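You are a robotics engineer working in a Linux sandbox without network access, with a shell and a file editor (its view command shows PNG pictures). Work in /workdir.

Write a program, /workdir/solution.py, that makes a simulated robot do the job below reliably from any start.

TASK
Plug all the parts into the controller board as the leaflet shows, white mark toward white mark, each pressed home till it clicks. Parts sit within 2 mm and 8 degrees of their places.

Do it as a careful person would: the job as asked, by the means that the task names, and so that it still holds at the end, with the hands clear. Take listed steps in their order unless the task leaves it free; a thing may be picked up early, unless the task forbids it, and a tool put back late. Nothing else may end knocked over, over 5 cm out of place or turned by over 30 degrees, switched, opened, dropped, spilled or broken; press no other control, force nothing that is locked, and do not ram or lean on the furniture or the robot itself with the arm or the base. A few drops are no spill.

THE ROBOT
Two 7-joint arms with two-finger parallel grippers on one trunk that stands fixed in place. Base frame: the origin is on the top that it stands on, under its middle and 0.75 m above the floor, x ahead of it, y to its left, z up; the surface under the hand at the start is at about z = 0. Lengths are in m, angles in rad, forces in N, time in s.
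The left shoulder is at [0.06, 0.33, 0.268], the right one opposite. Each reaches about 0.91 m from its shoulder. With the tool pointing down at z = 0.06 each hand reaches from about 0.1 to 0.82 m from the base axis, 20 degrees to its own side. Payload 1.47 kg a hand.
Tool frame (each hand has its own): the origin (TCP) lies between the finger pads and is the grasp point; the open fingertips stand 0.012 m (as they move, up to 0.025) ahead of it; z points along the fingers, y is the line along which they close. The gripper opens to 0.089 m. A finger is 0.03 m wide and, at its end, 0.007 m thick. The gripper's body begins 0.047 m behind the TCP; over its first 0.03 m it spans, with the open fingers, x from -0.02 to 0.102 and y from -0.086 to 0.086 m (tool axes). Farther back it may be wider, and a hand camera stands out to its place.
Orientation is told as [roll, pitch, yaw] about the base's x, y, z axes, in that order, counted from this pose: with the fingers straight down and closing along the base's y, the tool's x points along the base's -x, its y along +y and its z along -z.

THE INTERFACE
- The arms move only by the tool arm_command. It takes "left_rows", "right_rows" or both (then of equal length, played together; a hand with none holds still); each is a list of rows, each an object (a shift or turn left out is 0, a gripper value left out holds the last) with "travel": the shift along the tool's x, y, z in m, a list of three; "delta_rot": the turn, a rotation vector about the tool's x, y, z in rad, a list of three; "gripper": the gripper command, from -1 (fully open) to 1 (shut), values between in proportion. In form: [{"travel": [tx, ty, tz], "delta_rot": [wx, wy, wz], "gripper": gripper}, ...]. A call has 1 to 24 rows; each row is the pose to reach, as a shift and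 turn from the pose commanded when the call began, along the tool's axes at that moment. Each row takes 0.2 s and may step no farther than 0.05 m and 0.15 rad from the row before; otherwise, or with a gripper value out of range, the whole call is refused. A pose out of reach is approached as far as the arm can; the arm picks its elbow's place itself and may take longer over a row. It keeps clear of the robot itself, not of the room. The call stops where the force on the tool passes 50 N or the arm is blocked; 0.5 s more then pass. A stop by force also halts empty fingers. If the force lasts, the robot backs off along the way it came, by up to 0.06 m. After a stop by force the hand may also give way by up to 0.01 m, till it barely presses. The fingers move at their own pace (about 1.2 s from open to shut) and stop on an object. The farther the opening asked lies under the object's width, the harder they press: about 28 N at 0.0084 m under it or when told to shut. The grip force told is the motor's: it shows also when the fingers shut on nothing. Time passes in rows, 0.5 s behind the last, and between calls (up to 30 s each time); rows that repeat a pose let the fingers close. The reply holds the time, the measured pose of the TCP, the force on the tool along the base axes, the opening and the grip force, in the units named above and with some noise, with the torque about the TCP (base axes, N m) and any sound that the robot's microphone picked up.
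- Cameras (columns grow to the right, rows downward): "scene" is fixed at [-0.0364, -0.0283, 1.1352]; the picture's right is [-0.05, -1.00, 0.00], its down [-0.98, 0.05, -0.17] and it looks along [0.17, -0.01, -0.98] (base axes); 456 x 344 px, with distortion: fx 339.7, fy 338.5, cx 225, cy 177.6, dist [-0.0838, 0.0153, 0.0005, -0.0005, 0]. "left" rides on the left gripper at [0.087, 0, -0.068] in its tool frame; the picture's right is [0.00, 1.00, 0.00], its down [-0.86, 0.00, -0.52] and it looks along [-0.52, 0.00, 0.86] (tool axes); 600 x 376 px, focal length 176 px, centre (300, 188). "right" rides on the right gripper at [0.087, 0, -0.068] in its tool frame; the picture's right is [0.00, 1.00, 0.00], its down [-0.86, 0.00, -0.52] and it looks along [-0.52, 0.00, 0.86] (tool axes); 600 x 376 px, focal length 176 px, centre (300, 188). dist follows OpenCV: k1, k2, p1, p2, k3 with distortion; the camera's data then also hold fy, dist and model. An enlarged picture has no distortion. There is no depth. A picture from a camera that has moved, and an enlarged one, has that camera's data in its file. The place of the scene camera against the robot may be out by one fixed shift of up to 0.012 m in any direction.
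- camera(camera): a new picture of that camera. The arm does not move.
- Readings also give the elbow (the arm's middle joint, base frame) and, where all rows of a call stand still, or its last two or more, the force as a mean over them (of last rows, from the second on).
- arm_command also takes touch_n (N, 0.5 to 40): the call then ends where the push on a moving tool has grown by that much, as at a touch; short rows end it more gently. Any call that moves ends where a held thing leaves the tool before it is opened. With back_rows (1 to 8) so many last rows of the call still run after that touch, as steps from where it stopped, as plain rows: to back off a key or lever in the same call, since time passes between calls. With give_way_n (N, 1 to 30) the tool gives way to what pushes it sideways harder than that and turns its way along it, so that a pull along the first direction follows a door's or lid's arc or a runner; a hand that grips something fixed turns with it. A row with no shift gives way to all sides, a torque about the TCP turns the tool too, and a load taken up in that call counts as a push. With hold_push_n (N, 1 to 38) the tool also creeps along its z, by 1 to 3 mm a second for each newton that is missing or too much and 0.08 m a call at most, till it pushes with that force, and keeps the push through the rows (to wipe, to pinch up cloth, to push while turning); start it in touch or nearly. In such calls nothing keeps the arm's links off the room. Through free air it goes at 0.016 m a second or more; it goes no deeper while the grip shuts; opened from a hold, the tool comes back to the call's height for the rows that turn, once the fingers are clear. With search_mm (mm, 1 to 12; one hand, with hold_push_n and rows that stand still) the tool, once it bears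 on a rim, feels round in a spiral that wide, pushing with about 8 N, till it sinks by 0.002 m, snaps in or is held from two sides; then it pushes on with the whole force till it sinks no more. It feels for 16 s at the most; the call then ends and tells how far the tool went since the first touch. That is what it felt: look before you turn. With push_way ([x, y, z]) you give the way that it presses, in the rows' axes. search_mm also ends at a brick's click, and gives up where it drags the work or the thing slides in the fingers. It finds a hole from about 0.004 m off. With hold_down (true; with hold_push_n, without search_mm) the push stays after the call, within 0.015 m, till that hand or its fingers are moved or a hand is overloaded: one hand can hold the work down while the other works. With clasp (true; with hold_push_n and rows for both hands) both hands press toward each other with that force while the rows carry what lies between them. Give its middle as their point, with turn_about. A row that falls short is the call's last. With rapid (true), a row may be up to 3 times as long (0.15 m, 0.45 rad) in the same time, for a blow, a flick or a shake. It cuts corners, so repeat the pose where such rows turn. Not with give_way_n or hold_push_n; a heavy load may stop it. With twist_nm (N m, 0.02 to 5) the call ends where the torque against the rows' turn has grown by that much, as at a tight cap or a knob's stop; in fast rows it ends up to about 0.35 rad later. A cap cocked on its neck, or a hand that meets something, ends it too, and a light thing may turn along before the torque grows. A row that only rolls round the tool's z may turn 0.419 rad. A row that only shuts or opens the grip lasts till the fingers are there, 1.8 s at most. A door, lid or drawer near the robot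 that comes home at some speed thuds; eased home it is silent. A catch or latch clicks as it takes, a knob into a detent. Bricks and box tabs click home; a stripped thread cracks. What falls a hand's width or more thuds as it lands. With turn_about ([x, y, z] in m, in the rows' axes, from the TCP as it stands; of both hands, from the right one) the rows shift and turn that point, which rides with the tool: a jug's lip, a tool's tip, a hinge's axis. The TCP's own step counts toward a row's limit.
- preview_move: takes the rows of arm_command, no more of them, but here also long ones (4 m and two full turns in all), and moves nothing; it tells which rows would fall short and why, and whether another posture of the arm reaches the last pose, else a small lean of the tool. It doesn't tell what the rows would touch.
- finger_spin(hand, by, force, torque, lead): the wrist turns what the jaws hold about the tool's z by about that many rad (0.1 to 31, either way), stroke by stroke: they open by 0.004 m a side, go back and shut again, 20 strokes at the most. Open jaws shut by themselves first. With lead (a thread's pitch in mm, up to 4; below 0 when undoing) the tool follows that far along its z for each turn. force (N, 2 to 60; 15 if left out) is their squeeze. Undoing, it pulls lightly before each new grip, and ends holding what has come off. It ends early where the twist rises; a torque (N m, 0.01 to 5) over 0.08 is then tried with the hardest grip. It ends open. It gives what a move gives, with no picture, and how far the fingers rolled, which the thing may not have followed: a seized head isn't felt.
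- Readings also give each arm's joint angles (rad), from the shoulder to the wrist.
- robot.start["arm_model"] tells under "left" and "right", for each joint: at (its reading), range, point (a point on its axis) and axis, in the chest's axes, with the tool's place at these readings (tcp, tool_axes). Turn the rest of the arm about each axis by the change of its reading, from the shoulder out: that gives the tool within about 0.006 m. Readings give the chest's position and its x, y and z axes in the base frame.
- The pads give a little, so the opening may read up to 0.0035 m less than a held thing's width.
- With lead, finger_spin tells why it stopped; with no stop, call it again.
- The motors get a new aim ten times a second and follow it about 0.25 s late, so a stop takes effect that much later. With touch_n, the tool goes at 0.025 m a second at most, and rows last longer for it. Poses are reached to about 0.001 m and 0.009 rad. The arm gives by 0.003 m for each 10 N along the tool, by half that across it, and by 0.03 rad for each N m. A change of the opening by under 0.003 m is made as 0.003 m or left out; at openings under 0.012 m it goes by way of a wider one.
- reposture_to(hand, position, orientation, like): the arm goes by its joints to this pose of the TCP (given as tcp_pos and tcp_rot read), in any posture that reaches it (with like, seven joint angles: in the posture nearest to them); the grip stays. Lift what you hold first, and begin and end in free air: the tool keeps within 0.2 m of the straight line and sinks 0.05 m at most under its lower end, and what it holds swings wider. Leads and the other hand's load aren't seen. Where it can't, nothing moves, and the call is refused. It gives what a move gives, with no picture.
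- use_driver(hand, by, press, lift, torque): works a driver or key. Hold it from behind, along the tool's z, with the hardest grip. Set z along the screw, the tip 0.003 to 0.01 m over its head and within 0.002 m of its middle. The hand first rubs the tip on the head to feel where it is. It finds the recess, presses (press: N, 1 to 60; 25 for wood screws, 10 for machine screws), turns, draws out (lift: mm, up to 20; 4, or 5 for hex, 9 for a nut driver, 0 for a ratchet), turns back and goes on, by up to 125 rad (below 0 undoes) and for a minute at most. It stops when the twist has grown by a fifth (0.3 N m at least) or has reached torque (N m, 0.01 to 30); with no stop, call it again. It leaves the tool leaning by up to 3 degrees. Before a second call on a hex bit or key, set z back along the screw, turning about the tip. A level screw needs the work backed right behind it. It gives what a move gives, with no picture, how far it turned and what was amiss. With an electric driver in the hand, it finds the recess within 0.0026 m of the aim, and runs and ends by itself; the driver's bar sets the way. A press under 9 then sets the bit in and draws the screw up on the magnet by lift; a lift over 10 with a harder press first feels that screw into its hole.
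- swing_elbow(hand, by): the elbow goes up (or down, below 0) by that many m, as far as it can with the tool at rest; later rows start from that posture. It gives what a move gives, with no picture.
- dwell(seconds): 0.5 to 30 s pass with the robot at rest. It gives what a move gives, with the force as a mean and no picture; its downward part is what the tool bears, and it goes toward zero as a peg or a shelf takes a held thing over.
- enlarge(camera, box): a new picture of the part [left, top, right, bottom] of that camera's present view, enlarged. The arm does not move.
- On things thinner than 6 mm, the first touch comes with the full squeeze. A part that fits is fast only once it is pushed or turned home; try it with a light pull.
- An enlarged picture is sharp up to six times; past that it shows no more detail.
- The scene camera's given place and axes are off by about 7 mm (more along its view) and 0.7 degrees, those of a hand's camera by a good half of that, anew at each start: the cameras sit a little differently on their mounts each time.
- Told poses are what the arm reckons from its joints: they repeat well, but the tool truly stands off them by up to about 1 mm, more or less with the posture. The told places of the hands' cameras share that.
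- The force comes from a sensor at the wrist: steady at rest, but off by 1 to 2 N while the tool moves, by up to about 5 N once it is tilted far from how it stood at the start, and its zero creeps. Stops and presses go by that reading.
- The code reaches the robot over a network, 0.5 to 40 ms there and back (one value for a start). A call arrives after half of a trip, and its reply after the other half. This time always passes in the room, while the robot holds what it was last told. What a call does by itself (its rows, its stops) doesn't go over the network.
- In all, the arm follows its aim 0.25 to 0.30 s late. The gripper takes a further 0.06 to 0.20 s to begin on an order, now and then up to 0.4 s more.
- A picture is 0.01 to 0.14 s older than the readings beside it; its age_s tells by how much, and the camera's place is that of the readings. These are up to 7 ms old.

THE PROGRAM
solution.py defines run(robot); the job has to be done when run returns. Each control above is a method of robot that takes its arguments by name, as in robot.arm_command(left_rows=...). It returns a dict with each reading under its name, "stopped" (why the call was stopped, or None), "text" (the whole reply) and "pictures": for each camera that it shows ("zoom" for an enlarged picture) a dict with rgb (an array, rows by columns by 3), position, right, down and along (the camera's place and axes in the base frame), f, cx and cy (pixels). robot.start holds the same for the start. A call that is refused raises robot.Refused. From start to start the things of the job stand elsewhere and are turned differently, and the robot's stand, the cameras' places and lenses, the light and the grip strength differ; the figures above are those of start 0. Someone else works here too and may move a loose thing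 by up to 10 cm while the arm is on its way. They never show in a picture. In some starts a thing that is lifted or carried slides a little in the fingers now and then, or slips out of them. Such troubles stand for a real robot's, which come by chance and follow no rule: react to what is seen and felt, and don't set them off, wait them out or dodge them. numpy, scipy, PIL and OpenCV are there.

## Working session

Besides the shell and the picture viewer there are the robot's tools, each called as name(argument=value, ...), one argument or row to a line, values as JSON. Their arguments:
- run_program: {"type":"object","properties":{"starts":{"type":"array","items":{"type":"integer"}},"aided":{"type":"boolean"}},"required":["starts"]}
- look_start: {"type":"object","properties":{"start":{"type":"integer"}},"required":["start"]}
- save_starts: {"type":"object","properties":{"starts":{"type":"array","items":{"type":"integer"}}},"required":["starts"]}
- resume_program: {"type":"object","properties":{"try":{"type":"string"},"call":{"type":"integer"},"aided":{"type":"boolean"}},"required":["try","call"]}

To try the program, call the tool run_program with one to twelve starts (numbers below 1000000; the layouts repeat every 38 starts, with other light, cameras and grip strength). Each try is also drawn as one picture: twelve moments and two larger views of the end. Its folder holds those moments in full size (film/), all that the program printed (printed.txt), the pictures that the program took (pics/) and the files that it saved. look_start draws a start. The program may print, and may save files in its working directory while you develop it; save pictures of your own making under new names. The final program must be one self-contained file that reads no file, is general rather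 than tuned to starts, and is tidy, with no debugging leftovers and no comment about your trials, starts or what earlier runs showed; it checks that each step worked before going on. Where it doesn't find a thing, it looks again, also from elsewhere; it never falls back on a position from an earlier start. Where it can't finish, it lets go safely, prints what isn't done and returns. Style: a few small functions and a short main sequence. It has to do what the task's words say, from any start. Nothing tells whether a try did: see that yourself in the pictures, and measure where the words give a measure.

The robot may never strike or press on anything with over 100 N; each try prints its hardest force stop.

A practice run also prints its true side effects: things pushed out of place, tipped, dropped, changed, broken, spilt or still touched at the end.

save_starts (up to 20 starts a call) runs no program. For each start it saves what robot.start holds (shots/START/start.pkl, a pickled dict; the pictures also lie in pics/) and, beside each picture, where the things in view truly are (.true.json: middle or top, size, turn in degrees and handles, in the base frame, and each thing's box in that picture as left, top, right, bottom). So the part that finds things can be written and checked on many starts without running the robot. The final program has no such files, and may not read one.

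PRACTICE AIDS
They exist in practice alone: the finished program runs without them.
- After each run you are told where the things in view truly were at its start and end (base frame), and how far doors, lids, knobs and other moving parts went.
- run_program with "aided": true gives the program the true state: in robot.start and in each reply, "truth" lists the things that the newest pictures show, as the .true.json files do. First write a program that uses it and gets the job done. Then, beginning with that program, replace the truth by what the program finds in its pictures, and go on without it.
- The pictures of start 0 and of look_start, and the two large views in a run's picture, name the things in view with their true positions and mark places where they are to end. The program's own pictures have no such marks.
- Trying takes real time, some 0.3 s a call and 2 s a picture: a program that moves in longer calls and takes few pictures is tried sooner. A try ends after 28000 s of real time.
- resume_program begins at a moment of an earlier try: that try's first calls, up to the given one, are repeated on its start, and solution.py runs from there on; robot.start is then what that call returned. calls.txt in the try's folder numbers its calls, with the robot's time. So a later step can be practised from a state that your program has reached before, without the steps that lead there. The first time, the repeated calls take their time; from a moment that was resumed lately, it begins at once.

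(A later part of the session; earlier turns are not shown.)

```bash
cd /workdir && cat src/f_plan.py
```

```text
# ---------------------------------------------------------------- room for the arms

OPEN, PLAY, HOVER = 0.089, 0.005, 0.08
# One finger, from the middle of its tip's inner edge, and the rest of the hand, in the tool's axes (mm).
FINGER = MM * np.vstack([shell((-15, 0, -38), (15, 7, 0), 5), shell((-8, 7, -38), (8, 13, -10), 7),
                         shell((-18, 0, -72), (18, 42, -38), 11)])
BODY = MM * np.vstack([shell(low, high, 16) for low, high in (
    ((-32, -54, -80), (32, 54, -43)), ((-62, -54, -155), (41, 54, -78)), ((32, -18, -105), (102, 18, -57)),
    ((102, -18, -105), (115, 18, -70)), ((-48, -48, -290), (48, 48, -155)))])


def reach(opening):
    """How far the fingertips stand ahead of the TCP."""
    return 0.0252 - 2.6 * (opening - 0.018) ** 2


def fingers(*openings):
    one = np.vstack([FINGER + (0, opening / 2, reach(opening)) for opening in openings])
    return np.vstack([one, one * (1, -1, 1)])


def strain(joints, before):
    """How awkward postures are: twisted, stretched, folded, near the joints' limits or far from the one before."""
    margins, change = np.minimum(joints - JOINT_LOW, JOINT_HIGH - joints), np.abs(joints - before)
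    swing, lean, twist, elbow, _, wrist, _ = joints.T
    return (joints ** 2 @ (0.1, 0, 0.4, 0, 0.4, 0, 0) + 2 * (np.maximum(0.6 - margins, 0) ** 2).sum(1)
            + 2.5 * np.maximum(-np.cos(swing) * np.sin(lean), 0) * np.abs(twist)
            + 8 * np.maximum(1.2 - elbow, 0) ** 2 + 8 * np.maximum(elbow - 2.7, 0) + 2 * np.maximum(0.3 - wrist, 0) ** 2
            + 1.5 * (wrist * before[5] < 0) + 0.2 * change[:, :6].max(1) + 0.06 * change[:, 6])


def pieces(side, start, end):
    """The postures that part a move by the joints into pieces in which the tool neither strays nor sags much."""
    tcp = forward(side, np.linspace(start, end, 12))[2]
    stray = np.linalg.norm(tcp - np.linspace(tcp[0], tcp[-1], 12), axis=1).max()
    if stray < 0.15 and tcp[:, 2].min() > tcp[[0, -1], 2].min() - 0.03:
        return [end]
    return pieces(side, start, (start + end) / 2) + pieces(side, (start + end) / 2, end)


def tucked(side, joints):
    """The posture that points the same way as this one, with the hand drawn in and up."""
    x, y, _ = forward(side, joints)[1] - SHOULDER[side]
    return np.array([np.arctan2(y, x) * JOINT_SIGN[side][0], -0.2, 0, 1.8, 0, 1.8, joints[6]])


class Room:
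    """What a map of heights leaves free for the fingers, the hand and the forearm."""

    def __init__(self, heights):
        self.near, self.wide = cv2.dilate(heights, disc(2)), cv2.dilate(heights, disc(6))
        self.far, self.low = cv2.dilate(heights, np.ones((101, 101), np.uint8)), np.minimum(self.wide, 0.06)

    @staticmethod
    def above(heights, points):
        return (points[..., 2] - heights[cells(points)]).min(-1)

    def gaps(self, tool, *openings):
        """How far the hand could still sink: if it is placed well, and if it is some mm off to a side."""
        tips, body = apply(tool, fingers(*openings)), self.above(self.wide, apply(tool, BODY))
        return min(self.above(self.near, tips), body), min(self.above(self.wide, tips), body - 0.005)

    def forearm_gap(self, side, joints):
        """The room that the forearm has to spare from what is under it and from the other arm's shoulder."""
        elbow, wrist, _, _ = forward(side, joints)
        forearm = np.linspace(elbow, wrist, 10, axis=-2)
        from_other = np.linalg.norm((forearm - SHOULDER[side] * (1, -1, 1))[..., :2], axis=-1).min(-1)
        return np.minimum(self.above(self.far, forearm) - 0.06, from_other - 0.22)

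    def postures(self, side, tool):
        joints = inverse(side, tool)
        return joints[self.forearm_gap(side, joints) > 0]

    def passable(self, side, start, end, points, tight):
        """Whether the arm, with these points of the tool, goes by its joints from one posture to another in free air.

        Within a hand's width of the tight postures it need only be getting clear, of low things and of tall ones.
        """
        path, count = np.vstack([tight, np.linspace(start, end, 30)]), len(tight)
        _, _, tcp, axes = forward(side, path)
        hand = tcp[:, None] + points @ axes.transpose(0, 2, 1)
        spare = np.array([self.above(self.low, hand) - 0.025, self.above(self.wide, hand) - 0.025, self.forearm_gap(side, path)])
        nearness = ramp(np.linalg.norm(tcp[:, None] - tcp[:count], axis=2), 0.12, 0)
        return (spare > (nearness * (spare[:, None, :count] - 2 * MM)).min(2, initial=0))[:, count + 1:-1].all()


# ---------------------------------------------------------------- planning

# A grip holds the part at a pose in the tool's frame; the jaws come to it with an opening and shut to a width.
# A step carries the part so to a goal: its seat, or a free spot.
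Grip = namedtuple('Grip', 'cost arm joints hold opening width')
Step = namedtuple('Step', 'cost grip goal seats')


def squeeze(skin, give):
    """Where the pads meet a part that gives so far, from its points between the fingertips: (extent, middle, width)."""
    aside, ahead = np.abs(skin[:, 0]) - 0.015, skin[:, 2]
    may, surely = skin[(aside < 1.5 * MM) & (ahead < 1.5 * MM), 1], skin[(aside < -MM) & (ahead < -MM)]
    touched = [surely[np.abs(surely[:, 1] - end) < give] for end in (may.min(initial=1), may.max(initial=-1))]
    if min(map(len, touched)) == 0:
        return 0, None, None
    extent = min(np.ptp(points, axis=0).sum() for points in touched)
    return extent, np.mean([points.mean(0) for points in touched], axis=0), np.ptp(may)


def squared(rotation):
    """A part's turn with that of its axes set plumb that is nearest to it."""
    axis = np.argmax(np.abs(rotation[2]))
    top = rotation[:, axis] * np.sign(rotation[2, axis])
    return Rotation.from_rotvec(np.cross(top, UP)).as_matrix() @ rotation


def flips(kind, placed):
    """How often a part has to be tipped over before it can be seated; a fuse is seated straight from its side."""
    return max(int(1.5 - np.clip(placed[2, 2] / 1.4, -0.51, 0.51)) - (kind in FUSES), 0)


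def cheapest(steps):
    return min((step for step in steps if step and step.cost < np.inf), key=lambda step: step.cost, default=None)


class Planner:
    """Finds the next step toward seating a part in a socket."""

    def __init__(self, bench, arms, part, socket, barred):
        self.bench, self.arms, self.part, self.kind, self.socket, self.barred = bench, arms, part, part.kind, socket, barred
        self.heights = bench.heights(without=part)
        self.room, self.known = Room(self.heights), {}

    def effort(self, arm, tool, before):
        """What it costs an arm to come down to a pose, infinite if it can't or has failed there, and the posture."""
        roughly = arm, *np.rint(tool[:3] * (10, 10, 10, 25)).flat
        if roughly not in self.known:
            self.known[roughly] = [self.room.postures(arm.side, raised(tool, lift)) for lift in (0, HOVER)]
        low, high = self.known[roughly]
        if not (len(low) and len(high)) or any(arm is other and close(tool, failed, 0.02, 0.2) for other, failed in self.barred):
            return np.inf, None
        joints = low[np.argmin(strain(low, before))]
        far = max(np.linalg.norm((tool[:3, 3] - SHOULDER[arm.side])[:2]) - 0.5, 0)
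        return (strain(low, before).min() + strain(high, joints).min()) / 2 + 4 * far, joints

    def placings(self, placed, rotation, across, give):
        """Good places for the hand, so turned, round a part: (cost, tool pose, width)."""
        kind, lying = self.kind, placed[2, 2] < 0.7
        middle, skin = apply(placed, kind.middle), apply(placed, kind.skin)
        span, tilt = np.ptp(skin @ rotation[:, 1]), np.arccos(np.clip(-rotation[2, 2], -1, 1))
        for offset in MM * (np.arange(-18, 19, 3) if lying else np.arange(-12, 13, 6)):
            tool = pose(middle + offset * across - reach(span) * rotation[:, 2], rotation)
            gap, safe_gap = self.room.gaps(tool, span, span + 2 * PLAY)
            over_foot = middle[2] - 0.015 * np.sin(tilt) - skin[:, 2].min()
            for lift in {max(1.5 * MM - gap, height * MM - over_foot) for height in ([2] if lying else [4, 6.5, 9, 11.5, 14])}:
                tips = middle + offset * across + lift * UP
                extent, touch, width = squeeze((skin - tips) @ rotation, give)
                if extent > 0.004:
                    touch = tips + rotation @ touch
                    lever = np.linalg.norm(np.cross(touch - middle, rotation[:, 1]))
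                    cost = 4 * ramp(extent, 0.024, 0) + 80 * lever + 1.5 * ramp(safe_gap + lift, MM, -0.002)
                    yield cost, raised(tool, lift) @ pose((0, (touch - tips) @ rotation[:, 1], 0)), width

    def grips(self, placed, askew=False):
        """The ways to take a part with the hand clear of all else, best first; if askew, also by its corners."""
        axes, found = squared(placed[:3, :3]) if askew else placed[:3, :3], []
        plumb = np.argmax(np.abs(axes[2]))
        down, count = -np.sign(axes[2, plumb]) * axes[:, plumb], 48 if askew else 12 if self.kind.round and plumb == 2 else 4
        tilts = (0, 20, 40) if placed[2, 2] > 0.7 and not askew else (0, 15, 30, 37, 45, 52, 60)
        for spin, tilt in product(np.arange(count) * 2 * np.pi / count, {*tilts, *np.negative(tilts)}):
            closing = Rotation.from_rotvec(down * spin).apply(axes[:, plumb - 1])
            straight = np.c_[np.cross(closing, down), closing, down]
            rotation = straight @ turn(1, np.radians(tilt))
            placings = self.placings(placed, rotation, straight[:, 0], 0.008 if askew else 0.0003)
            for cost, tool, width in sorted(placings, key=lambda entry: entry[0])[:7]:
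                cramped = self.room.gaps(raised(tool, HOVER), OPEN)[1] < 0.015
                for arm in self.arms:
                    effort, joints = self.effort(arm, tool, arm.joints)
                    effort += 0.3 * arm.parked() - 1.5 * arm.hovers(tool) + 2 * cramped + askew * abs(np.sin(2 * spin))
                    found.append(Grip(cost + effort, arm, joints, np.linalg.inv(tool) @ placed,
                                      width + 2 * PLAY if cramped else OPEN, width))
        return sorted((grip for grip in found if grip.cost < np.inf), key=lambda grip: grip.cost)

    def seatings(self, placed):
        """The steps that carry a part straight to its seat."""
        for grip, spin in product(self.grips(placed), range(self.kind.turns)):
            seat = self.socket.seat(self.bench.board) @ pose(rotation=turn(2, 2 * np.pi * spin / self.kind.turns))
            tool = seat @ np.linalg.inv(grip.hold)
            tilt, facing = np.arccos(np.clip(-tool[2, 2], -1, 1)), abs(tool[:3, 1] @ self.bench.board[:3, 1])
            beyond = (apply(tool, CAMERA) - seat[:3, 3]) @ self.bench.board[:3, 0]
            if tilt < (1.1 if self.kind in FUSES else 0.4) and beyond < 0.03:
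                gap, safe_gap = self.room.gaps(tool, grip.width, grip.width + 2 * PLAY)
                if gap > -0.004:
                    cost = 2 * ramp(gap, 0, -0.004) + ramp(safe_gap, 0, -0.01) + 4 * tilt - 0.3 * facing
                    yield Step(grip.cost + cost + self.effort(grip.arm, tool, grip.joints)[0], grip, seat, True)

    def spots(self, placed):
        """Level places with room round them, well apart: (cost, point)."""
        room = MM * cv2.distanceTransform(np.uint8(self.bench.level & (self.heights < TRAY_RIM - MM)), cv2.DIST_L2, 3)
        points = sheet(np.array([0.1, -0.65, 0]), (45, 130), 0.01).reshape(-1, 3)
        points = points[room[cells(points)] > np.linalg.norm(self.kind.size[:2]) / 2 + 0.015]
        points[:, 2] = self.heights[cells(points)]
        ends = placed[:3, 3], self.socket.seat(self.bench.board)[:3, 3]
        inland = MM * cv2.distanceTransform(np.uint8(self.bench.level), cv2.DIST_L2, 3)
        costs = (3.6 * ramp(room[cells(points)], 0.06, 0) + 3 * ramp(inland[cells(points)], 0.13, 0)
                 + sum(np.linalg.norm(points - end, axis=1) for end in ends))
        kept = []
        for index in np.argsort(costs):
            if all(np.linalg.norm(points[index] - other) > 0.05 for _, other in kept):
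                kept.append((costs[index], points[index]))
        return kept[:24]

    def set_downs(self, placed, tip_over, askew=False):
        """The steps that carry a part to a free spot, as it rests or tipped toward upright by about a quarter turn."""
        ways = {}
        for grip in self.grips(placed, askew):
            held = np.linalg.inv(grip.hold)
            for way, lean in product((1, -1), (0, 0.28)) if tip_over else [(0, 0)]:
                quarter, back = Rotation.from_rotvec(way * np.outer((np.pi / 2, -lean), held[:3, 1])).as_matrix()
                rest = squared(placed[:3, :3] @ quarter) @ back
                tool = self.kind.resting(rest, 0, 0, 0) @ held
                useful = (not tip_over or rest[2, 2] > placed[2, 2] + 0.5) and not (self.kind in FUSES and abs(rest[2, 2]) > 0.7)
                if useful and apply(tool, np.vstack([fingers(grip.width), BODY]))[:, 2].min() > 1.5 * MM:
                    cost = grip.cost + np.arccos(np.clip(-tool[2, 2], -1, 1)) * (1 if tip_over else 3) + 25 * lean
                    ways.setdefault((grip.arm, held[:3, :3].round(2).tobytes()), (cost, grip, rest))
        for (cost, grip, rest), (spot_cost, spot) in product(sorted(ways.values(), key=lambda way: way[0])[:6], self.spots(placed)):
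            for yaw in np.arange(12) * np.pi / 6:
                goal = self.kind.resting(turn(2, yaw) @ rest, *spot)
                tool = goal @ np.linalg.inv(grip.hold)
                gap, safe_gap = self.room.gaps(tool, grip.width + 2 * PLAY)
                if gap > MM:
                    cramped = 2 * ramp(safe_gap, MM, -0.005) + goal[0, 2]
                    yield Step(cost + spot_cost + cramped + self.effort(grip.arm, tool, grip.joints)[0], grip, goal, False)

    def first_step(self, placed, set_downs):
        """The best first step of a way to seat the part with so many set-downs between, at that way's cost; or None."""
        steps = self.set_downs(placed, flips(self.kind, placed) == set_downs) if set_downs else self.seatings(placed)
        tried, best = [], None
        for step in sorted((step for step in steps if step.cost < np.inf), key=lambda step: step.cost):
            if step.seats:
                return step
            if len(tried) == 8 or best and best.cost < step.cost + 3 + 6 * set_downs:
                break
            if not any(close(step.goal, goal, 0.1, 0.7) for goal in tried):
                tried.append(step.goal)
                if after := self.first_step(self.kind.settled(step.goal), set_downs - 1):
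                    best = cheapest([best, step._replace(cost=step.cost + 3.5 + after.cost)])
        return best

    def plan(self):
        """The next step by the shortest way, by a longer one if that is awkward, or else just out of a tight spot; or None."""
        needed = max(flips(self.kind, self.part.pose), self.bench.uneven(self.part))
        best = self.first_step(self.part.pose, needed)
        if not best or needed < 2 and best.cost > 8 + 5 * (needed + (self.kind in FUSES)):
            best = cheapest([best, self.first_step(self.part.pose, needed + 1)])
        return best or cheapest(self.set_downs(self.part.pose, False, askew=True)) or self.first_step(self.part.pose, 0)
```

```bash
cd /workdir && cat src/g_arm.py
```

```text
# ---------------------------------------------------------------- moving an arm

# Where a part is tried on its socket, in steps of a little more than the lead-in's width.
TRIALS = [(0, 0), (-1, 0), (0, -1), (1, 0), (0, 1), (-1, -1), (1, -1), (1, 1), (-1, 1), (0, 0)]


class Trouble(Exception):
    """A step did not go as planned."""


class Lost(Trouble):
    """Something is not where it was last seen, so the table has to be mapped anew."""


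class Barred(Trouble):
    """An arm can't get to a pose; the arguments are the arm and that pose."""


class Arm:
    """One arm with its hand and its camera.

    It keeps the points of what it holds, whether the part in work has clicked, and where it has heard others pop out.
    """

    def __init__(self, robot, side):
        self.robot, self.side, self.sign = robot, side, SIDES[side]
        self.mount, self.cast, self.load, self.clicked, self.pops = np.eye(4), None, [], False, []
        self.home = viewpoint((0.2, 0.6 * self.sign, 0.47), 0.6 * self.sign, 0.2)
        self.note(robot.start)
        picture = robot.start['pictures'][side]
        self.lens = View(self, picture, picture['rgb'])
        self.eye = np.linalg.inv(self.tool) @ self.lens.told

    def note(self, reply):
        rotation = Rotation.from_euler('xyz', reply[f'{self.side}_tcp_rot']).as_matrix() @ DOWN
        self.tool = pose(reply[f'{self.side}_tcp_pos'], rotation)
        self.joints, self.width = np.array(reply[f'{self.side}_joint angles']), reply[f'{self.side}_grip_width']
        for sound in re.findall(r'\b(?:snap|pop)\b', reply['text']):
            if sound == 'pop' and not self.clicked:
                self.pops.append(self.tool[:3, 3])
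            self.clicked = sound == 'snap'
        if len(self.load) and ('left the tool' in reply['text'] or self.empty()):
            self.load = []
            raise Trouble('a part has slipped out of the fingers')
        return reply['stopped']

    def empty(self):
        return self.width < 0.004

    def parked(self):
        return close(self.tool, self.home, 0.02, 0.2)

    def hovers(self, tool):
        return close(self.tool, raised(tool, HOVER), 0.02, 0.3)

    def rows(self, target, stride=0.03):
        """The rows of a straight move."""
        change = np.linalg.inv(self.tool) @ target
        shift, spin = change[:3, 3], rotvec(change[:3, :3])
        count = min(int(max(np.linalg.norm(shift) / stride, np.linalg.norm(spin) / 0.1)) + 1, 24)
        return [{'travel': (shift * share).tolist(), 'delta_rot': (spin * share).tolist()}
                for share in np.arange(1, count + 1) / count]

    def command(self, rows, **options):
        return self.note(self.robot.arm_command(**{f'{self.side}_rows': rows}, **options))

    def move(self, target, stride=0.03, **options):
        return self.command(self.rows(target, stride), **options)

    def reaches(self, target):
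        return 'fall short' not in self.robot.preview_move(**{f'{self.side}_rows': self.rows(target)})['text']

    def grip(self, opening):
        return self.command([{'gripper': 1 - 2 * min(opening / OPEN, 1)}])

    def spread(self, opening):
        if not len(self.load) and abs(opening - self.width) > 0.004:
            self.grip(opening)

    def rest(self, seconds=0.5):
        return self.note(self.robot.dwell(seconds=seconds))

    def route(self, room, tool, lift, refused):
        """Postures that lead through free air to so far over a pose, ending in one that suits going down to it."""
        def untried(joints):
            return all(np.abs(joints - other).max() > 0.3 for other in refused)

        def best(target, near, pull=20):
            joints = np.reshape(list(filter(untried, room.postures(self.side, target))), (-1, 7))
            return list(joints[np.argsort(strain(joints, near) + pull * np.abs(joints - near).max(1))[:1]])

        def cost(start, end):
            stops = pieces(self.side, start, end)
            if not (all(map(untried, stops)) and room.passable(self.side, start, end, points, [self.joints, goal])):
                return np.inf
            tcp = forward(self.side, np.linspace(start, end, 8))[2]
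            detour = np.linalg.norm(tcp - self.tool[:3, 3], axis=1) + np.linalg.norm(tcp - target[:3, 3], axis=1)
            risk = len(self.load) and 30 * (detour.mean() - np.linalg.norm((target - self.tool)[:3, 3]))
            return (len(stops) + np.abs(end - start).max()) * (1 + risk)

        def level(share, height):
            joints = self.joints + share * (goal - self.joints)
            return best(raised(pose((self.tool + share * (target - self.tool))[:3, 3], forward(self.side, joints)[3]), height), joints)

        points, target = np.vstack([BODY, fingers(self.width), *self.load]), raised(tool, lift)
        while (len(refused) < 8 and room.above(room.near, apply(target, points)) > 0
               and (goals := [joints for low in best(tool, self.joints, 0) for joints in best(target, low)])):
            goal = goals[0]
            over = [joints for near, low in ((self.joints, self.tool), (goal, target))
                    for height in (0.06, 0.15) for joints in best(raised(low, height), near)]
            between = [joints for share in (0.25, 0.5, 0.75) for joints in level(share, 0.03) if len(self.load)]
            drawn_in = [joints + share * (tucked(self.side, joints) - joints)
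                        for joints in np.linspace(self.joints, goal, 3) for share in (0.15, 0.4, 1)]
            nodes = [self.joints, *over, *between, *drawn_in, goal]
            costs = [[cost(start, end) if i < j else 0 for j, end in enumerate(nodes)] for i, start in enumerate(nodes)]
            _, before = dijkstra(costs, directed=False, indices=0, return_predecessors=True)
            path = [len(nodes) - 1]
            while path[0] > 0:
                path.insert(0, before[path[0]])
            if path[0] == 0:
                return [joints for i, j in pairwise(path) for joints in pieces(self.side, nodes[i], nodes[j])]
            refused.append(goal)
        raise Barred(self, tool)

    def travel(self, room, tool, lift=0, opening=OPEN):
        """Go by the joints to a pose, or to so far over it; an empty hand has an opening there."""
        self.spread(min(opening, self.width))
        refused = []
        while True:
            stops = self.route(room, tool, lift, refused)
            try:
                for joints in stops:
                    self.reposture(joints, raised(tool, lift) if joints is stops[-1] else None)
                return self.spread(opening)
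            except self.robot.Refused:
                refused.append(joints)
                if len(refused) % 3 == 0 and self.joints[3] > 2.6:
                    self.unfold(room)

    def unfold(self, room):
        """Take the hand a little up and away from the shoulder, if there is room."""
        outward = (self.tool[:3, 3] - SHOULDER[self.side]) * (1, 1, 0)
        target = pose(0.07 * outward / np.linalg.norm(outward) + 0.04 * UP) @ self.tool
        if room.gaps(target, self.width)[1] > 0.05:
            self.move(target, touch_n=7)

    def reposture(self, joints, tool=None, halvings=3):
        """Go to a posture, by halves if the robot refuses to make the move in one."""
        tool = pose(*forward(self.side, joints)[2:]) if tool is None else tool
        angles = Rotation.from_matrix(tool[:3, :3] @ DOWN).as_euler('xyz')
        try:
            reply = self.robot.reposture_to(hand=self.side, position=tool[:3, 3].tolist(), orientation=angles.tolist(), like=joints.tolist())
        except self.robot.Refused:
            if not (halvings and len(self.load)):
                raise
            self.reposture((self.joints + joints) / 2, None, halvings - 1)
            return self.reposture(joints, tool, halvings - 1)
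        if self.note(reply):
            raise Lost(reply['stopped'])

    def enlarged(self, left, top, zoom):
        height, width = np.floor_divide(self.lens.rgb.shape[:2], zoom)
        box = [int(edge) for edge in (left, top, left + width, top + height)]
        return self.robot.enlarge(camera=self.side, box=box)['pictures']['zoom']

    def look(self, point, zoom):
        """An enlarged view round a point."""
        self.rest()
        self.lens.told, size = self.tool @ self.eye, np.array(self.lens.rgb.shape[1::-1])
        picture = self.enlarged(*np.clip(self.lens.project(point) - size / zoom / 2, 0, size - size // zoom), zoom)
        return View(self, picture, picture['rgb'])

    def scan(self, zoom, rows):
        """A sharp wide view, put together from rows of enlarged pictures that are brought to one exposure."""
        def evened(tile, row, column):
            gain = whole[row * height:(row + 1) * height, column * width:(column + 1) * width].mean((0, 1)) / tile.mean((0, 1))
            return np.uint8(np.minimum(tile * gain, 255))

        self.rest(0.7)
        whole = self.robot.camera(camera=self.side)['pictures'][self.side]['rgb']
        height, width = np.floor_divide(whole.shape[:2], zoom)
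        tiles = [[self.enlarged(column * width, row * height, zoom) for column in range(zoom)] for row in range(rows)]
        return View(self, tiles[0][0], np.vstack([np.hstack([evened(tile['rgb'], i, j) for j, tile in enumerate(row)])
                                                  for i, row in enumerate(tiles)]))

    def height_over(self, tool):
        return (self.tool - tool)[2, 3]

    def push(self, force):
        """Push straight down with a force, giving way to the sides."""
        stopped = self.command([{}] * 10, hold_push_n=force, push_way=(-self.tool[2, :3]).tolist(), give_way_n=1)
        if stopped and not self.clicked:
            raise Barred(self, self.tool)

    def push_home(self, *forces):
        """Push with one force after the other till the click comes."""
        for force in forces:
            if not self.clicked:
                self.push(force)

    def holds(self):
        """Ease off by steps; tell whether the held part has clicked, or else stays put when it is nudged forward and back."""
        self.push(11)
        self.push(3)
        start = self.tool
        return self.clicked or all(self.move(pose((shift, 0, 0)) @ start, MM, touch_n=4) and close(self.tool, start, 0.002, 0.1)
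                                   for shift in (0.006, -0.006))

    def insert(self, tool, depth):
        """Try the held part on and round a socket of this depth till it sinks in, and push it; tell whether it is in."""
        for _ in range(2):
            if self.move(raised(tool, depth + 0.004), touch_n=5):
                break
            self.rest()
        if self.height_over(tool) > depth + 0.008:
            raise Lost('something is in the way')
        for aim in (pose((x * 1.6 * MM, y * 1.6 * MM, 0)) @ tool for x, y in TRIALS):
            self.move(pose((*aim[:2, 3], self.tool[2, 3] - MM), tool[:3, :3]), touch_n=5)
            self.move(raised(aim, -0.003), 0.0015, touch_n=4)
            self.push_home(7, 14)
            if self.clicked or self.height_over(tool) < 0.62 * depth + 0.8 * MM or self.holds():
                self.push_home(27)
                if self.holds():
                    return True
            self.rise(tool[2, 3] + depth + 0.01)
        return False

    def rise(self, height):
        """Go straight up to a height."""
        self.move(raised(self.tool, max(height - self.tool[2, 3], 0)))

    def let_go(self):
        """Open the fingers a little and rise clear."""
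        self.load = []
        self.grip(self.width + 2 * PLAY)
        self.rise(self.tool[2, 3] + HOVER)
```

```bash
cd /workdir && cat src/h_job.py; cat dev/hooks.py; cat dev/ld.py
```

```text
# ---------------------------------------------------------------- the job

class Job:
    """Both arms, what they know of the table, and the sockets that are done."""

    def __init__(self, robot):
        self.arms = [Arm(robot, side) for side in SIDES]
        self.seated, self.barred, self.denied, self.places, self.bench, self.stale = [], [], [], [], None, True
        self.lookouts, self.mishaps = cycle([(0.31, 0.4), (0.25, 0.3), (0.35, 0.5)]), 0

    def bring(self, arm, tool, lift=0, opening=OPEN):
        """Get the other arm out of the way and this one to a pose, or to so far over it."""
        room = Room(self.bench.heights() if self.bench else np.zeros(CELLS, np.float32))
        for other in self.arms:
            if other is not arm and not other.parked():
                other.travel(room, other.home)
        if arm:
            arm.travel(room, tool, lift, opening)

    def view_board(self, arm, ahead, middle):
        """A wide view from so far ahead over the board, which is thought to lie at that y, and its pose in that view."""
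        for x, y in ((ahead, 0.1), (0.28, -0.1), (0.25, 0.25), (0.22, 0)):
            self.bring(arm, viewpoint((x, middle + y * arm.sign, 0.45), 0, 0.33))
            view = arm.scan(4, 3)
            if (board := find_board(view, find_marks(view, 0.2))) is not None:
                return view, raised(board, BOARD_TOP - board[2, 3])
        raise Lost('the board is not in sight')

    def calibrate(self, arm, overview, board):
        """Learn how the arm's camera sits and tints; give the board's pose as it then shows."""
        views = [overview]
        for x, y, yaw, pitch in ((-0.12, 0, 0, 0), (-0.08, -0.07, 1.57, 0.1), (-0.08, 0.07, -1.57, 0.1)):
            self.bring(arm, viewpoint(apply(board, (x, y * arm.sign, 0.19)), yaw * arm.sign, pitch))
            views.append(arm.scan(2, 2))
        if (board := calibrate(arm, views, board)) is None:
            raise Lost("the board's marks are not clear")
        arm.cast = white_balance(overview, board)
        return board

    def survey(self):
        """Map the table and find the loose parts, each time from other places."""
        views, board = [], self.bench.board if self.bench else np.eye(4)
        ahead, aside = next(self.lookouts)
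        for arm in self.arms:
            view, board = self.view_board(arm, ahead, board[1, 3])
            if arm.cast is None:
                board = self.calibrate(arm, view, board)
            self.bring(arm, viewpoint((ahead, board[1, 3] + aside * arm.sign, 0.45), 0, 0.33))
            views += [view, arm.scan(4, 3)]
        self.bench, self.barred, self.stale = Bench(*map_ground(views, board), board, self.seated), [], False
        self.bench.seek(views)
        self.suspect(board[:3, 3])

    def suspect(self, point):
        """Note the places where missing parts are to be sought: round a point first, then all over the table."""
        places = grid([0.08, 0.32, 0.56], self.bench.board[1, 3] + np.array([-0.38, 0, 0.38]), [0.02]).reshape(-1, 3)
        self.places = [np.r_[point[:2], 0.02], *sorted(places, key=lambda place: np.linalg.norm(place - point))]

    def search(self, point):
        """Look for the missing parts round a point, from three sides."""
        arm, views = self.arms[int(point[1] < 0)], []
        for back, aside in ((0.13, -0.13), (0.02, 0), (0.13, 0.13)):
            x = np.clip(point[0] - back, 0.2, 0.45)
            with suppress(Barred):
                self.bring(arm, viewpoint((x, point[1] + aside, 0.38), 0, 0.35 - np.arctan2(point[0] - x, 0.36)))
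                views.append(arm.look(point, 3))
                self.follow_board(sight_board(views[-1], self.bench.board, point))
        if len(views) > 1:
            self.bench.seek(views)

    def follow_board(self, board):
        """Take the board to be where it was just seen; if it has moved far, the rest of the map is stale."""
        if board is not None:
            self.stale |= not close(self.bench.board, board, 0.01, 0.1)
            self.bench.place(board)

    def examine(self, arm, part):
        """Look closely at a part from where the arm is, and from other sides in doubt or after mishaps."""
        sides = iter(np.arctan2(-arm.tool[0, 1], arm.tool[1, 1]) + np.pi * np.array([1, 0.5, -0.5, 0.25, -0.25]))
        while self.bench.inspect(part, arm.look(part.middle(), 3)):
            for yaw in sides if self.bench.doubtful(part) or part.looks < min(self.mishaps, 3) else []:
                with suppress(Barred):
                    self.bring(arm, viewpoint(part.middle() + turn(2, yaw) @ (-0.13, 0, 0.18), yaw, 0))
                    break
            else:
                return
        self.bench.loose.remove(part)
        self.stale |= not any(map(part.near, self.denied))
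        self.denied.append(part)
        raise Trouble(f'the {part.kind.name} is not where it seemed to be')

    def take(self, part, grip, exactly):
        """Come down round a part and close on it, if need be exactly as planned; give the grip as it has turned out."""
        arm, tool = grip.arm, part.pose @ np.linalg.inv(grip.hold)
        part.patches, part.looks = [], 0
        if not arm.reaches(tool):
            raise Barred(arm, tool)
        arm.command([row | {'gripper': 1 - 2 * (grip.width + 2 * PLAY) / OPEN} for row in arm.rows(raised(tool, HOVER))])
        arm.move(tool, touch_n=7)
        if down := arm.height_over(tool) < 0.004:
            arm.grip(0)
        if not down or arm.empty() or exactly and abs(arm.width - grip.width) > 0.0022:
            arm.let_go()
            self.barred += [(arm, tool)] * (self.mishaps > 0)
            raise Trouble(f'the {part.kind.name} was not gripped')
        self.bench.loose.remove(part)
        hold = pose((np.linalg.inv(arm.tool) @ tool)[:3, 3] * (1, 0, 1)) @ grip.hold
        arm.load = apply(hold, part.kind.corners)
        return grip._replace(hold=hold)

    def set_down(self, kind, grip, goal):
        """Carry the held part to a place and let go of it there."""
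        arm, tool = grip.arm, goal @ np.linalg.inv(grip.hold)
        self.bring(arm, tool, HOVER)
        if not arm.reaches(tool):
            raise Barred(arm, tool)
        arm.move(raised(tool, -MM), touch_n=5)
        arm.let_go()
        self.bench.loose.append(Part(kind, kind.settled(goal)))

    def sight(self, arm, point):
        """The board's pose as the arm's camera shows it near a point; if the marks are hidden, from nearer the robot."""
        for step_back in (0, 0.06, 0.06):
            if step_back:
                with suppress(Barred):
                    self.bring(arm, pose((-step_back, 0, step_back / 2)) @ arm.tool)
            seen = sight_board(arm.look(point, 2), self.bench.board, point)
            if seen is not None or (seen := sight_board(arm.scan(3, 3), self.bench.board, point)) is not None:
                return seen
        raise Lost('the board is not where it was')

    def plug_in(self, socket, grip, seat):
        """Carry the held part to its socket and push it home."""
        arm, board = grip.arm, self.bench.board
        self.bring(arm, seat @ np.linalg.inv(grip.hold), HOVER)
        self.follow_board(self.sight(arm, seat[:3, 3]))
        seat = self.bench.board @ np.linalg.inv(board) @ seat
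        tool = seat @ np.linalg.inv(grip.hold)
        if not close(self.bench.board, board, 0.01, 0.1):
            return self.plug_in(socket, grip, seat)
        if not arm.hovers(tool):
            self.bring(arm, tool, HOVER)
        if not arm.reaches(tool):
            raise Barred(arm, tool)
        if not arm.insert(tool, socket.kind.rim - socket.kind.foot):
            self.barred.append((arm, tool))
            raise Trouble(f'the {socket.kind.name} did not go in')
        off_seat = pose((arm.tool - tool)[:3, 3] * (1, 1, 0))
        arm.let_go()
        if not arm.clicked:
            self.press(arm, socket.kind, off_seat @ seat)

    def press(self, arm, kind, seat):
        """Press a part that sits in its socket harder than the grip can, with the shut fingertips."""
        top = raised(seat, kind.size[2] + reach(0))
        tool = min((top @ pose(rotation=turn(2, yaw) @ DOWN) for yaw in np.arange(4) * np.pi / 2),
                   key=lambda tool: strain(inverse(arm.side, tool), arm.joints).min(initial=np.inf))
        self.bring(arm, tool, 0.04, opening=0)
        arm.move(raised(tool, 0.01), touch_n=5)
        if arm.move(raised(tool, -0.003), 0.0015, touch_n=4) and arm.height_over(tool) < 0.0055:
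            arm.push_home(20, 30, 38, 38)
        arm.rise(tool[2, 3] + HOVER)
        if not arm.clicked:
            raise Trouble(f'the {kind.name} did not click')

    def put_back(self, part, grip):
        """After a failed step, return a part that is still held, or else lower it where it is; get the hand clear."""
        arm = grip.arm
        with suppress(Trouble):
            arm.rise(0.13)
            if len(arm.load):
                return self.set_down(part.kind, grip, part.pose)
        self.suspect(arm.tool[:3, 3])
        with suppress(Trouble):
            if len(arm.load):
                arm.move(raised(arm.tool, 0.02 - arm.tool[2, 3]), touch_n=5)
                arm.let_go()
        arm.rise(0.13)

    def choose(self, socket):
        """A part for a socket, first one that has fallen on the board, and the next step with it."""
        def rank(part):
            return not self.bench.on_board(part.middle()), flips(part.kind, part.pose), not part.looks

        for part in sorted((part for part in self.bench.loose if part.kind is socket.kind), key=rank):
            if step := Planner(self.bench, self.arms, part, socket, self.barred).plan():
                return part, step
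        raise Lost(f'no {socket.kind.name} is in sight and in reach')

    def advance(self, socket):
        """Do the next thing toward filling a socket: look at a part, set it down better, or plug it in."""
        part, step = self.choose(socket)
        arm, tool = step.grip.arm, part.pose @ np.linalg.inv(step.grip.hold)
        if not (part.looks and arm.hovers(tool)):
            self.bring(arm, tool, HOVER, step.grip.opening)
            return self.examine(arm, part)
        grip = self.take(part, step.grip, step.seats)
        try:
            arm.move(raised(tool, HOVER))
            self.plug_in(socket, grip, step.goal) if step.seats else self.set_down(part.kind, grip, step.goal)
        except Trouble:
            self.put_back(part, grip)
            raise

    def heed_sounds(self, socket):
        """Count the socket in work as done if its part has clicked, and any that was heard to give up its part as not."""
        for arm in self.arms:
            for point in arm.pops[:len(self.seated)]:
                self.seated.remove(min(self.seated, key=lambda done: np.linalg.norm(done.seat(self.bench.board)[:3, 3] - point)))
                self.suspect(point)
            if arm.clicked:
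                self.seated.append(socket)
            arm.clicked, arm.pops = False, []

    def fill(self, socket):
        """Work on a socket till its part has clicked, looking over the table again whenever something is amiss."""
        surveys = self.mishaps = 0
        for _ in range(80):
            try:
                if self.stale:
                    surveys += 1
                    self.survey()
                elif self.places and self.bench.missing():
                    self.search(self.places.pop(0))
                else:
                    self.advance(socket)
            except Barred as trouble:
                self.barred.append(trouble.args)
            except Trouble as trouble:
                print(trouble)
                self.mishaps += 1
                self.stale |= isinstance(trouble, Lost)
            self.heed_sounds(socket)
            if socket in self.seated or self.stale and surveys == 5 or self.mishaps == 15:
                return


def run(robot):
    job = Job(robot)
    for socket in 2 * SOCKETS:
        if socket not in job.seated:
            job.fill(socket)
    with suppress(Trouble):
        job.bring(None, None)
    if left_over := [socket.kind.name for socket in SOCKETS if socket not in job.seated]:
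        print('Not plugged in:', ', '.join(left_over))


# ======== dev logging (not part of the final program)
import pickle, time, re, traceback
np.set_printoptions(precision=1, suppress=True, linewidth=200)
LOG = open('log.txt', 'w'); NOW = [0]; TRUTH = [None]; NPIC = [0]; BOARD = [None]
def log(*a): print(f'{NOW[0]:6.1f}', *a, file=LOG, flush=True)
class Spy:
    def __init__(s, r): s.r, s.start, s.Refused, s.n = r, r.start, r.Refused, 0
    def __getattr__(s, name):
        def f(**k):
            s.n += 1
            try: rep = getattr(s.r, name)(**k)
            except s.Refused as e: log('  REFUSED', name, e, np.array(k.get('like', [])), np.array(k.get('position', [])) * 1e3); raise
            NOW[0] = rep.get('time_s', NOW[0]); TRUTH[0] = rep.get('truth', TRUTH[0])
            side = k.get('hand') or ('left' if 'left_rows' in k else 'right' if 'right_rows' in k else None)
            extra = ' | '.join(l for l in rep['text'].split('\n') if not re.match(r'(time_s|left_|right_|chest|\w+ joints allow)', l))
            if name in ('arm_command', 'reposture_to'):
                o = {a: b for a, b in k.items() if a in ('touch_n', 'hold_push_n', 'search_mm')}
                log(f'  #{s.n} {name[:3]} {side[0]}', np.array(rep[side + '_tcp_pos']) * 1e3, 'F', np.array(rep[side + '_force']), f"w {rep[side + '_grip_width'] * 1e3:.1f}", o or '',
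                    str(np.array(rep[side + '_joint angles'])) + ('*' if np.abs(np.array(rep[side + '_joint angles']) - k['like']).max() > .3 else '') if 'like' in k else '', rep['stopped'] or '', extra[:300])
            elif name == 'preview_move' and 'every row' not in extra: log('  preview', extra[:300])
            return rep
        return f
def pdesc(p):
    T = p.pose; d = T[:3, 0] if T[2, 2] > .7 else T[:3, 2]
    return f"{p.kind.name} {p.middle() * 1e3} tilt {np.degrees(np.arccos(np.clip(T[2, 2], -1, 1))):.0f} dir {np.degrees(np.arctan2(d[1], d[0])):.0f} up {'xyz'[np.abs(T[2, :3]).argmax()]} m {p.margin:.0f}"
def tdesc(T): return f"({T[:3, 3] * 1e3} tilt {np.degrees(np.arcsin(np.clip(-T[2, 0], -1, 1))):.0f} yaw {np.degrees(np.arctan2(-T[0, 1], T[1, 1])):.0f})"
def near_truth(point):
    if not TRUTH[0]: return ''
    T = TRUTH[0]; T = T['things'] if isinstance(T, dict) and 'things' in T else T
    if isinstance(T, dict): T = [t for v in T.values() for t in (v['things'] if isinstance(v, dict) else v)]
    T = [t for t in T if 'centre' in t]
    if not T: return ''
    t = min(T, key=lambda t: np.linalg.norm(t['centre'] - point)); return f"TRUE {t['name'][:12]} err {(point - t['centre']) * 1e3} yaw {t.get('yaw')} tilt {t.get('tilt')}"
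def hook(owner, name, after=None, before=None):
    f = owner[name] if isinstance(owner, dict) else getattr(owner, name)
    def g(*a, **k):
        t = time.process_time()
        if before: before(*a, **k)
        try: r = f(*a, **k)
        except Trouble as e: log('!!', name, type(e).__name__, e if not isinstance(e, Barred) else tdesc(e.args[1])); raise
        if after: after(r, time.process_time() - t, *a, **k)
        return r
    owner.__setitem__(name, g) if isinstance(owner, dict) else setattr(owner, name, g)
def dump(name, views):
    pickle.dump([(v.arm.side, v.arm.mount, v.arm.cast, BOARD[0], v.told, v.focal, v.centre, cv2.imencode('.png', v.rgb)[1], v.opening) for v in views], open(name, 'wb'))
def shot(view, tag):
    NPIC[0] += 1; dump(f'v{NPIC[0]:03}_{tag}.pkl', [view]); return NPIC[0]
def all_truth():
    T = TRUTH[0] or []; T = T['things'] if isinstance(T, dict) and 'things' in T else T
    if isinstance(T, dict): T = [t for v in T.values() for t in (v['things'] if isinstance(v, dict) else v)]
    return [t for t in T if 'centre' in t]
def before_seek(b, views): OLD[0] = list(b.loose); BOARD[0] = b.board
def after_seek(r, t, b, views):
    tag = 'survey' if len(views) == 4 else 'search'
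    dump(f'{tag}{int(NOW[0])}.pkl', views); log(f'SEEK {tag} {t:.0f}s', len(b.loose), 'board', b.board[:3, 3] * 1e3, 'missing', [k.name for k in b.missing().elements()])
    if tag == 'survey': pickle.dump(((b.ground.astype('f2'), b.slopes.astype('f2')), b.level, b.board, [(p.kind.name, p.pose) for p in b.loose], [SOCKETS.index(s) for s in b.seated]), open(f'bench{int(NOW[0])}.pkl', 'wb'))
    else: pickle.dump((b.board, [(p.kind.name, p.pose) for p in OLD[0]], [SOCKETS.index(s) for s in b.seated], all_truth()), open(f'state{int(NOW[0])}.pkl', 'wb'))
    for p in b.loose:
        if p not in OLD[0]: log('    ' if tag == 'survey' else 'FOUND', pdesc(p), near_truth(p.middle()) if tag == 'search' else '')
hook(Bench, 'seek', after_seek, before_seek)
hook(Bench, 'inspect', lambda r, t, b, p, v: log(f'INSPECT v{shot(v, "part")} {t:.1f}s', r, pdesc(p), 'q', np.array([a.belief(p.kind, p.pose) for a in p.patches]), near_truth(p.middle())))
hook(Planner, 'plan', lambda s, t, P: log(f'PLAN {t:.1f}s', P.kind.name, s and f"{s.grip.arm.side} c {s.cost:.1f} w {s.grip.width * 1e3:.1f} {tdesc(P.part.pose @ np.linalg.inv(s.grip.hold))} -> {'SEAT' if s.seats else 'spot'} {tdesc(s.goal @ np.linalg.inv(s.grip.hold))}"))
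OLD = [None, None]
def after_sight(r, t, view, board, point):
    if r is not None: BOARD[0] = r
    log(f'SIGHT v{shot(view, "board")}', r is not None and (len(match_marks(view, find_marks(view, .15), r)[1]), (apply(r @ np.linalg.inv(board), point) - point) * 1e3),
        near_truth(apply(view.arm.tool, view.arm.load.min(0) / 2 + view.arm.load.max(0) / 2)) if len(view.arm.load) else '')
hook(globals(), 'sight_board', after_sight)
hook(Arm, 'insert', lambda r, t, arm, tool, depth: log('INSERT', r, 'click' if arm.clicked else 'silent', (arm.tool - tool)[:3, 3] * 1e3), lambda arm, tool, depth: log('HOME', tool[:3, 3] * 1e3))
def before_take(job, part, grip, exactly): OLD[1:] = [grip, part]; log('TAKE', part.kind.name)
hook(Job, 'take', None, before_take)
hook(globals(), 'calibrate', lambda r, t, arm, views, b: log('CAL', arm.side, arm.mount[:3, 3] * 1e3, rotvec(arm.mount[:3, :3]) * 1e3, r is not None and r[:3, 3] * 1e3))
for _n in ('advance', 'survey', 'search'): hook(Job, _n)
hook(Job, 'press', None, lambda j, arm, k, seat: log('PRESS top', (seat[2, 3] + k.size[2] + reach(0)) * 1e3))
hook(Job, 'put_back', None, lambda *a: log('PUTBACK'))
hook(Job, 'fill', lambda r, t, job, s: log('FILLED', s.kind.name, s in job.seated))
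class Enough(BaseException): pass
def cap(job, socket):
    if NOW[0] > CAP: raise Enough
CAP = 3300
_advance = Job.advance
Job.advance = lambda job, socket: cap(job, socket) or _advance(job, socket)
_run = run
def run(robot):
    try: _run(Spy(robot))
    except Enough: log('CAPPED')
    except Exception: log(traceback.format_exc()); raise
import glob,pickle,sys,json,time
for f in sorted(glob.glob('/workdir/src/[a-h]_*.py')): exec(compile(open(f).read(),f,'exec'))
np.set_printoptions(precision=2,suppress=True,linewidth=170)
class FakeArm:
    def __init__(s,side): s.side,s.mount,s.board,s.width=side,np.eye(4),None,.0887; s.joints=np.array([0,0,0,2,0,1.2,0.])
    def hovers(s,t): return False
    def parked(s): return False
def load(n):
    A={s:FakeArm(s) for s in SIDES}
    V=[View(A[s],p,cv2.imdecode(im,1)) for s,p,im in pickle.load(open(sorted(glob.glob(f'/workdir/runs/01[01]_start{n}/out.pkl'))[-1],'rb'))]
    return A,V
def truth(n):
    T={}
    for c in ['scene','left','right']:
        for t in json.load(open(f'/workdir/shots/{n}/pics/000_{c}.true.json'))['things']: T[(t['name'],tuple(t['centre']))]=t
    return list(T.values())
def save(im,n='a'): cv2.imwrite(f'/tmp/{n}.png',np.ascontiguousarray(im[...,::-1]) if im.ndim==3 else im)
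def cal(n,pr=False):
    A,V=load(n)
    for k,s in enumerate(SIDES):
        W=V[5*k:5*k+5]; b=find_board(W[0],find_marks(W[0],.2)); c=0; A[s].board=calibrate(A[s],W,raised(b,BOARD_TOP-b[2,3]))
        if pr:
            M=[match_marks(v,find_marks(v,.08),A[s].board) for v in W]
            print(n,s,c,[len(m[1]) for m in M],np.array([np.abs(mark_errors([m],A[s].board)).mean()*.2 for m in M if len(m[1])]),A[s].mount[:3,3]*1000,rotvec(A[s].mount[:3,:3])*1000,A[s].board[:2,3]*1000,round(np.degrees(rotvec(A[s].board[:3,:3])[2]),2))
    return A,[V[i] for i in (0,4,5,9)]
def warp(v,P):
    uv=v.project(P).astype('f4'); return cv2.remap(v.rgb,uv[...,0],uv[...,1],cv2.INTER_LINEAR)
NAMES={'plug-in relay':RELAY,'smoothing capacitor':CAPACITOR,'two-way terminal plug':PLUGS[0],'three-way terminal plug':PLUGS[1],'four-way terminal plug':PLUGS[2],'yellow plug-in fuse':FUSES[0],'red plug-in fuse':FUSES[1],'motor driver module':DRIVER,'processor module':PROCESSOR,'plug-in buzzer':BUZZER,'display module':DISPLAY,'orange pointer knob':KNOB}
def desc(p):
    T=p.pose; up=T[2,2]>.7; d=T[:3,0] if up else T[:3,2]
    return f"{p.kind.name[:9]:9} {(p.middle()*1e3).round(1)} tilt {np.degrees(np.arccos(np.clip(T[2,2],-1,1))):.0f} dir {np.degrees(np.arctan2(d[1],d[0])):.0f} up {'xyz'[np.abs(T[2,:3]).argmax()]} m {p.margin:.0f}"
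def overlay(v,p,r=.04,g=.0004):
    m=p.middle(); P=Patch(v,m,g,Known(pose((9,9,0)),[]),(2*r,2*r)); im=v.sample(sheet(P.corner,P.shape,g)).copy(); c=np.zeros(P.shape,'u1'); d,w=P.draw(p.kind,p.pose); c[w[1:]]=d
    e=(c!=np.roll(c,1,0))|(c!=np.roll(c,1,1)); im[e]=im[e]//2+(127,0,127); return im[::-1,::-1]
KINDS={s.kind.name:s.kind for s in SOCKETS}
def mkbench(ground,level,B,S):
    if isinstance(ground,tuple): return Bench(*(np.round(g.astype('f4'),4) for g in ground),level,B,S)
    tall=(ground>.0095)&(np.abs(ground-.017)>1e-4)&(np.arange(1000)[:,None]>400)
    return Bench(ground*~tall,ground*tall,level,B,S)
def bench(run,i=0):
    f=sorted(glob.glob(f'/workdir/runs/{run}'+('' if run[-1]=='/' else '*/')+'bench*.pkl'),key=lambda f:int(f.split('bench')[1][:-4]))[i]
    ground,level,B,P,*S=pickle.load(open(f,'rb')); b=mkbench(ground,level,B,[SOCKETS[i] for i in sum(S,[])]); b.loose=[Part(KINDS[k],T) for k,T in P]; return b
def TP(p,tilt,yaw): return pose(np.array(p)*MM,turn(2,np.radians(yaw))@turn(1,-np.radians(tilt))@DOWN)
def arm_at(side,q,w=.089,board=None):
    a=Arm.__new__(Arm); a.side=side; a.joints=np.array(q,float); a.tool=pose(*forward(side,a.joints)[2:]); a.width=w; a.load=np.zeros((0,3)); g=a.sign=SIDES[side]; a.home=viewpoint((0.2,0.6*g,0.47),0.6*g,0.2); a.board=board; return a
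def views(pat):
    out=[]
    for f in sorted(glob.glob('/workdir/runs/'+pat)):
        for side,mount,cast,board,told,focal,centre,im,*op in pickle.load(open(f,'rb')):
            v=View.__new__(View); v.arm=FakeArm(side); v.arm.mount,v.arm.cast,v.arm.board=mount,cast,board; v.told,v.focal,v.centre,v.rgb=told,focal,centre,cv2.imdecode(im,1); v.opening=(op or [.0887])[0]; out.append(v)
    return out
def getbench(n):
    if glob.glob(f'/workdir/runs/017_start{n}/bench*'): return bench(f'017_start{n}/')
    ground,level,B,P=pickle.load(open(f'/tmp/bench{n}.pkl','rb')); b=mkbench(ground,level,B,[]); b.loose=[Part(list(NAMES.values())[k],T) for k,T in P]; return b
def compare(n,b,tol=3):
    T=[t for t in truth(n%38) if t['name'] in NAMES]; seen=set()
    for p in b.loose:
        t=min(T,key=lambda t:np.linalg.norm(t['centre']-p.middle())); e=(p.middle()-t['centre'])*1e3
        if np.linalg.norm(e)<20: seen.add(id(t))
        if np.linalg.norm(e)<20 and (NAMES[t['name']] is not p.kind or np.linalg.norm(e)>tol): print(' ',n,desc(p),'|',t['name'],e.round(1),t['yaw'],t['tilt'])
    for t in T:
        if id(t) not in seen and not any(np.linalg.norm(np.subtract(t['centre'],u['centre']))<.01 for u in T if id(u) in seen): print(' ',n,'MISSED',t['name'],t['centre'],t['yaw'],t['tilt'])
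```

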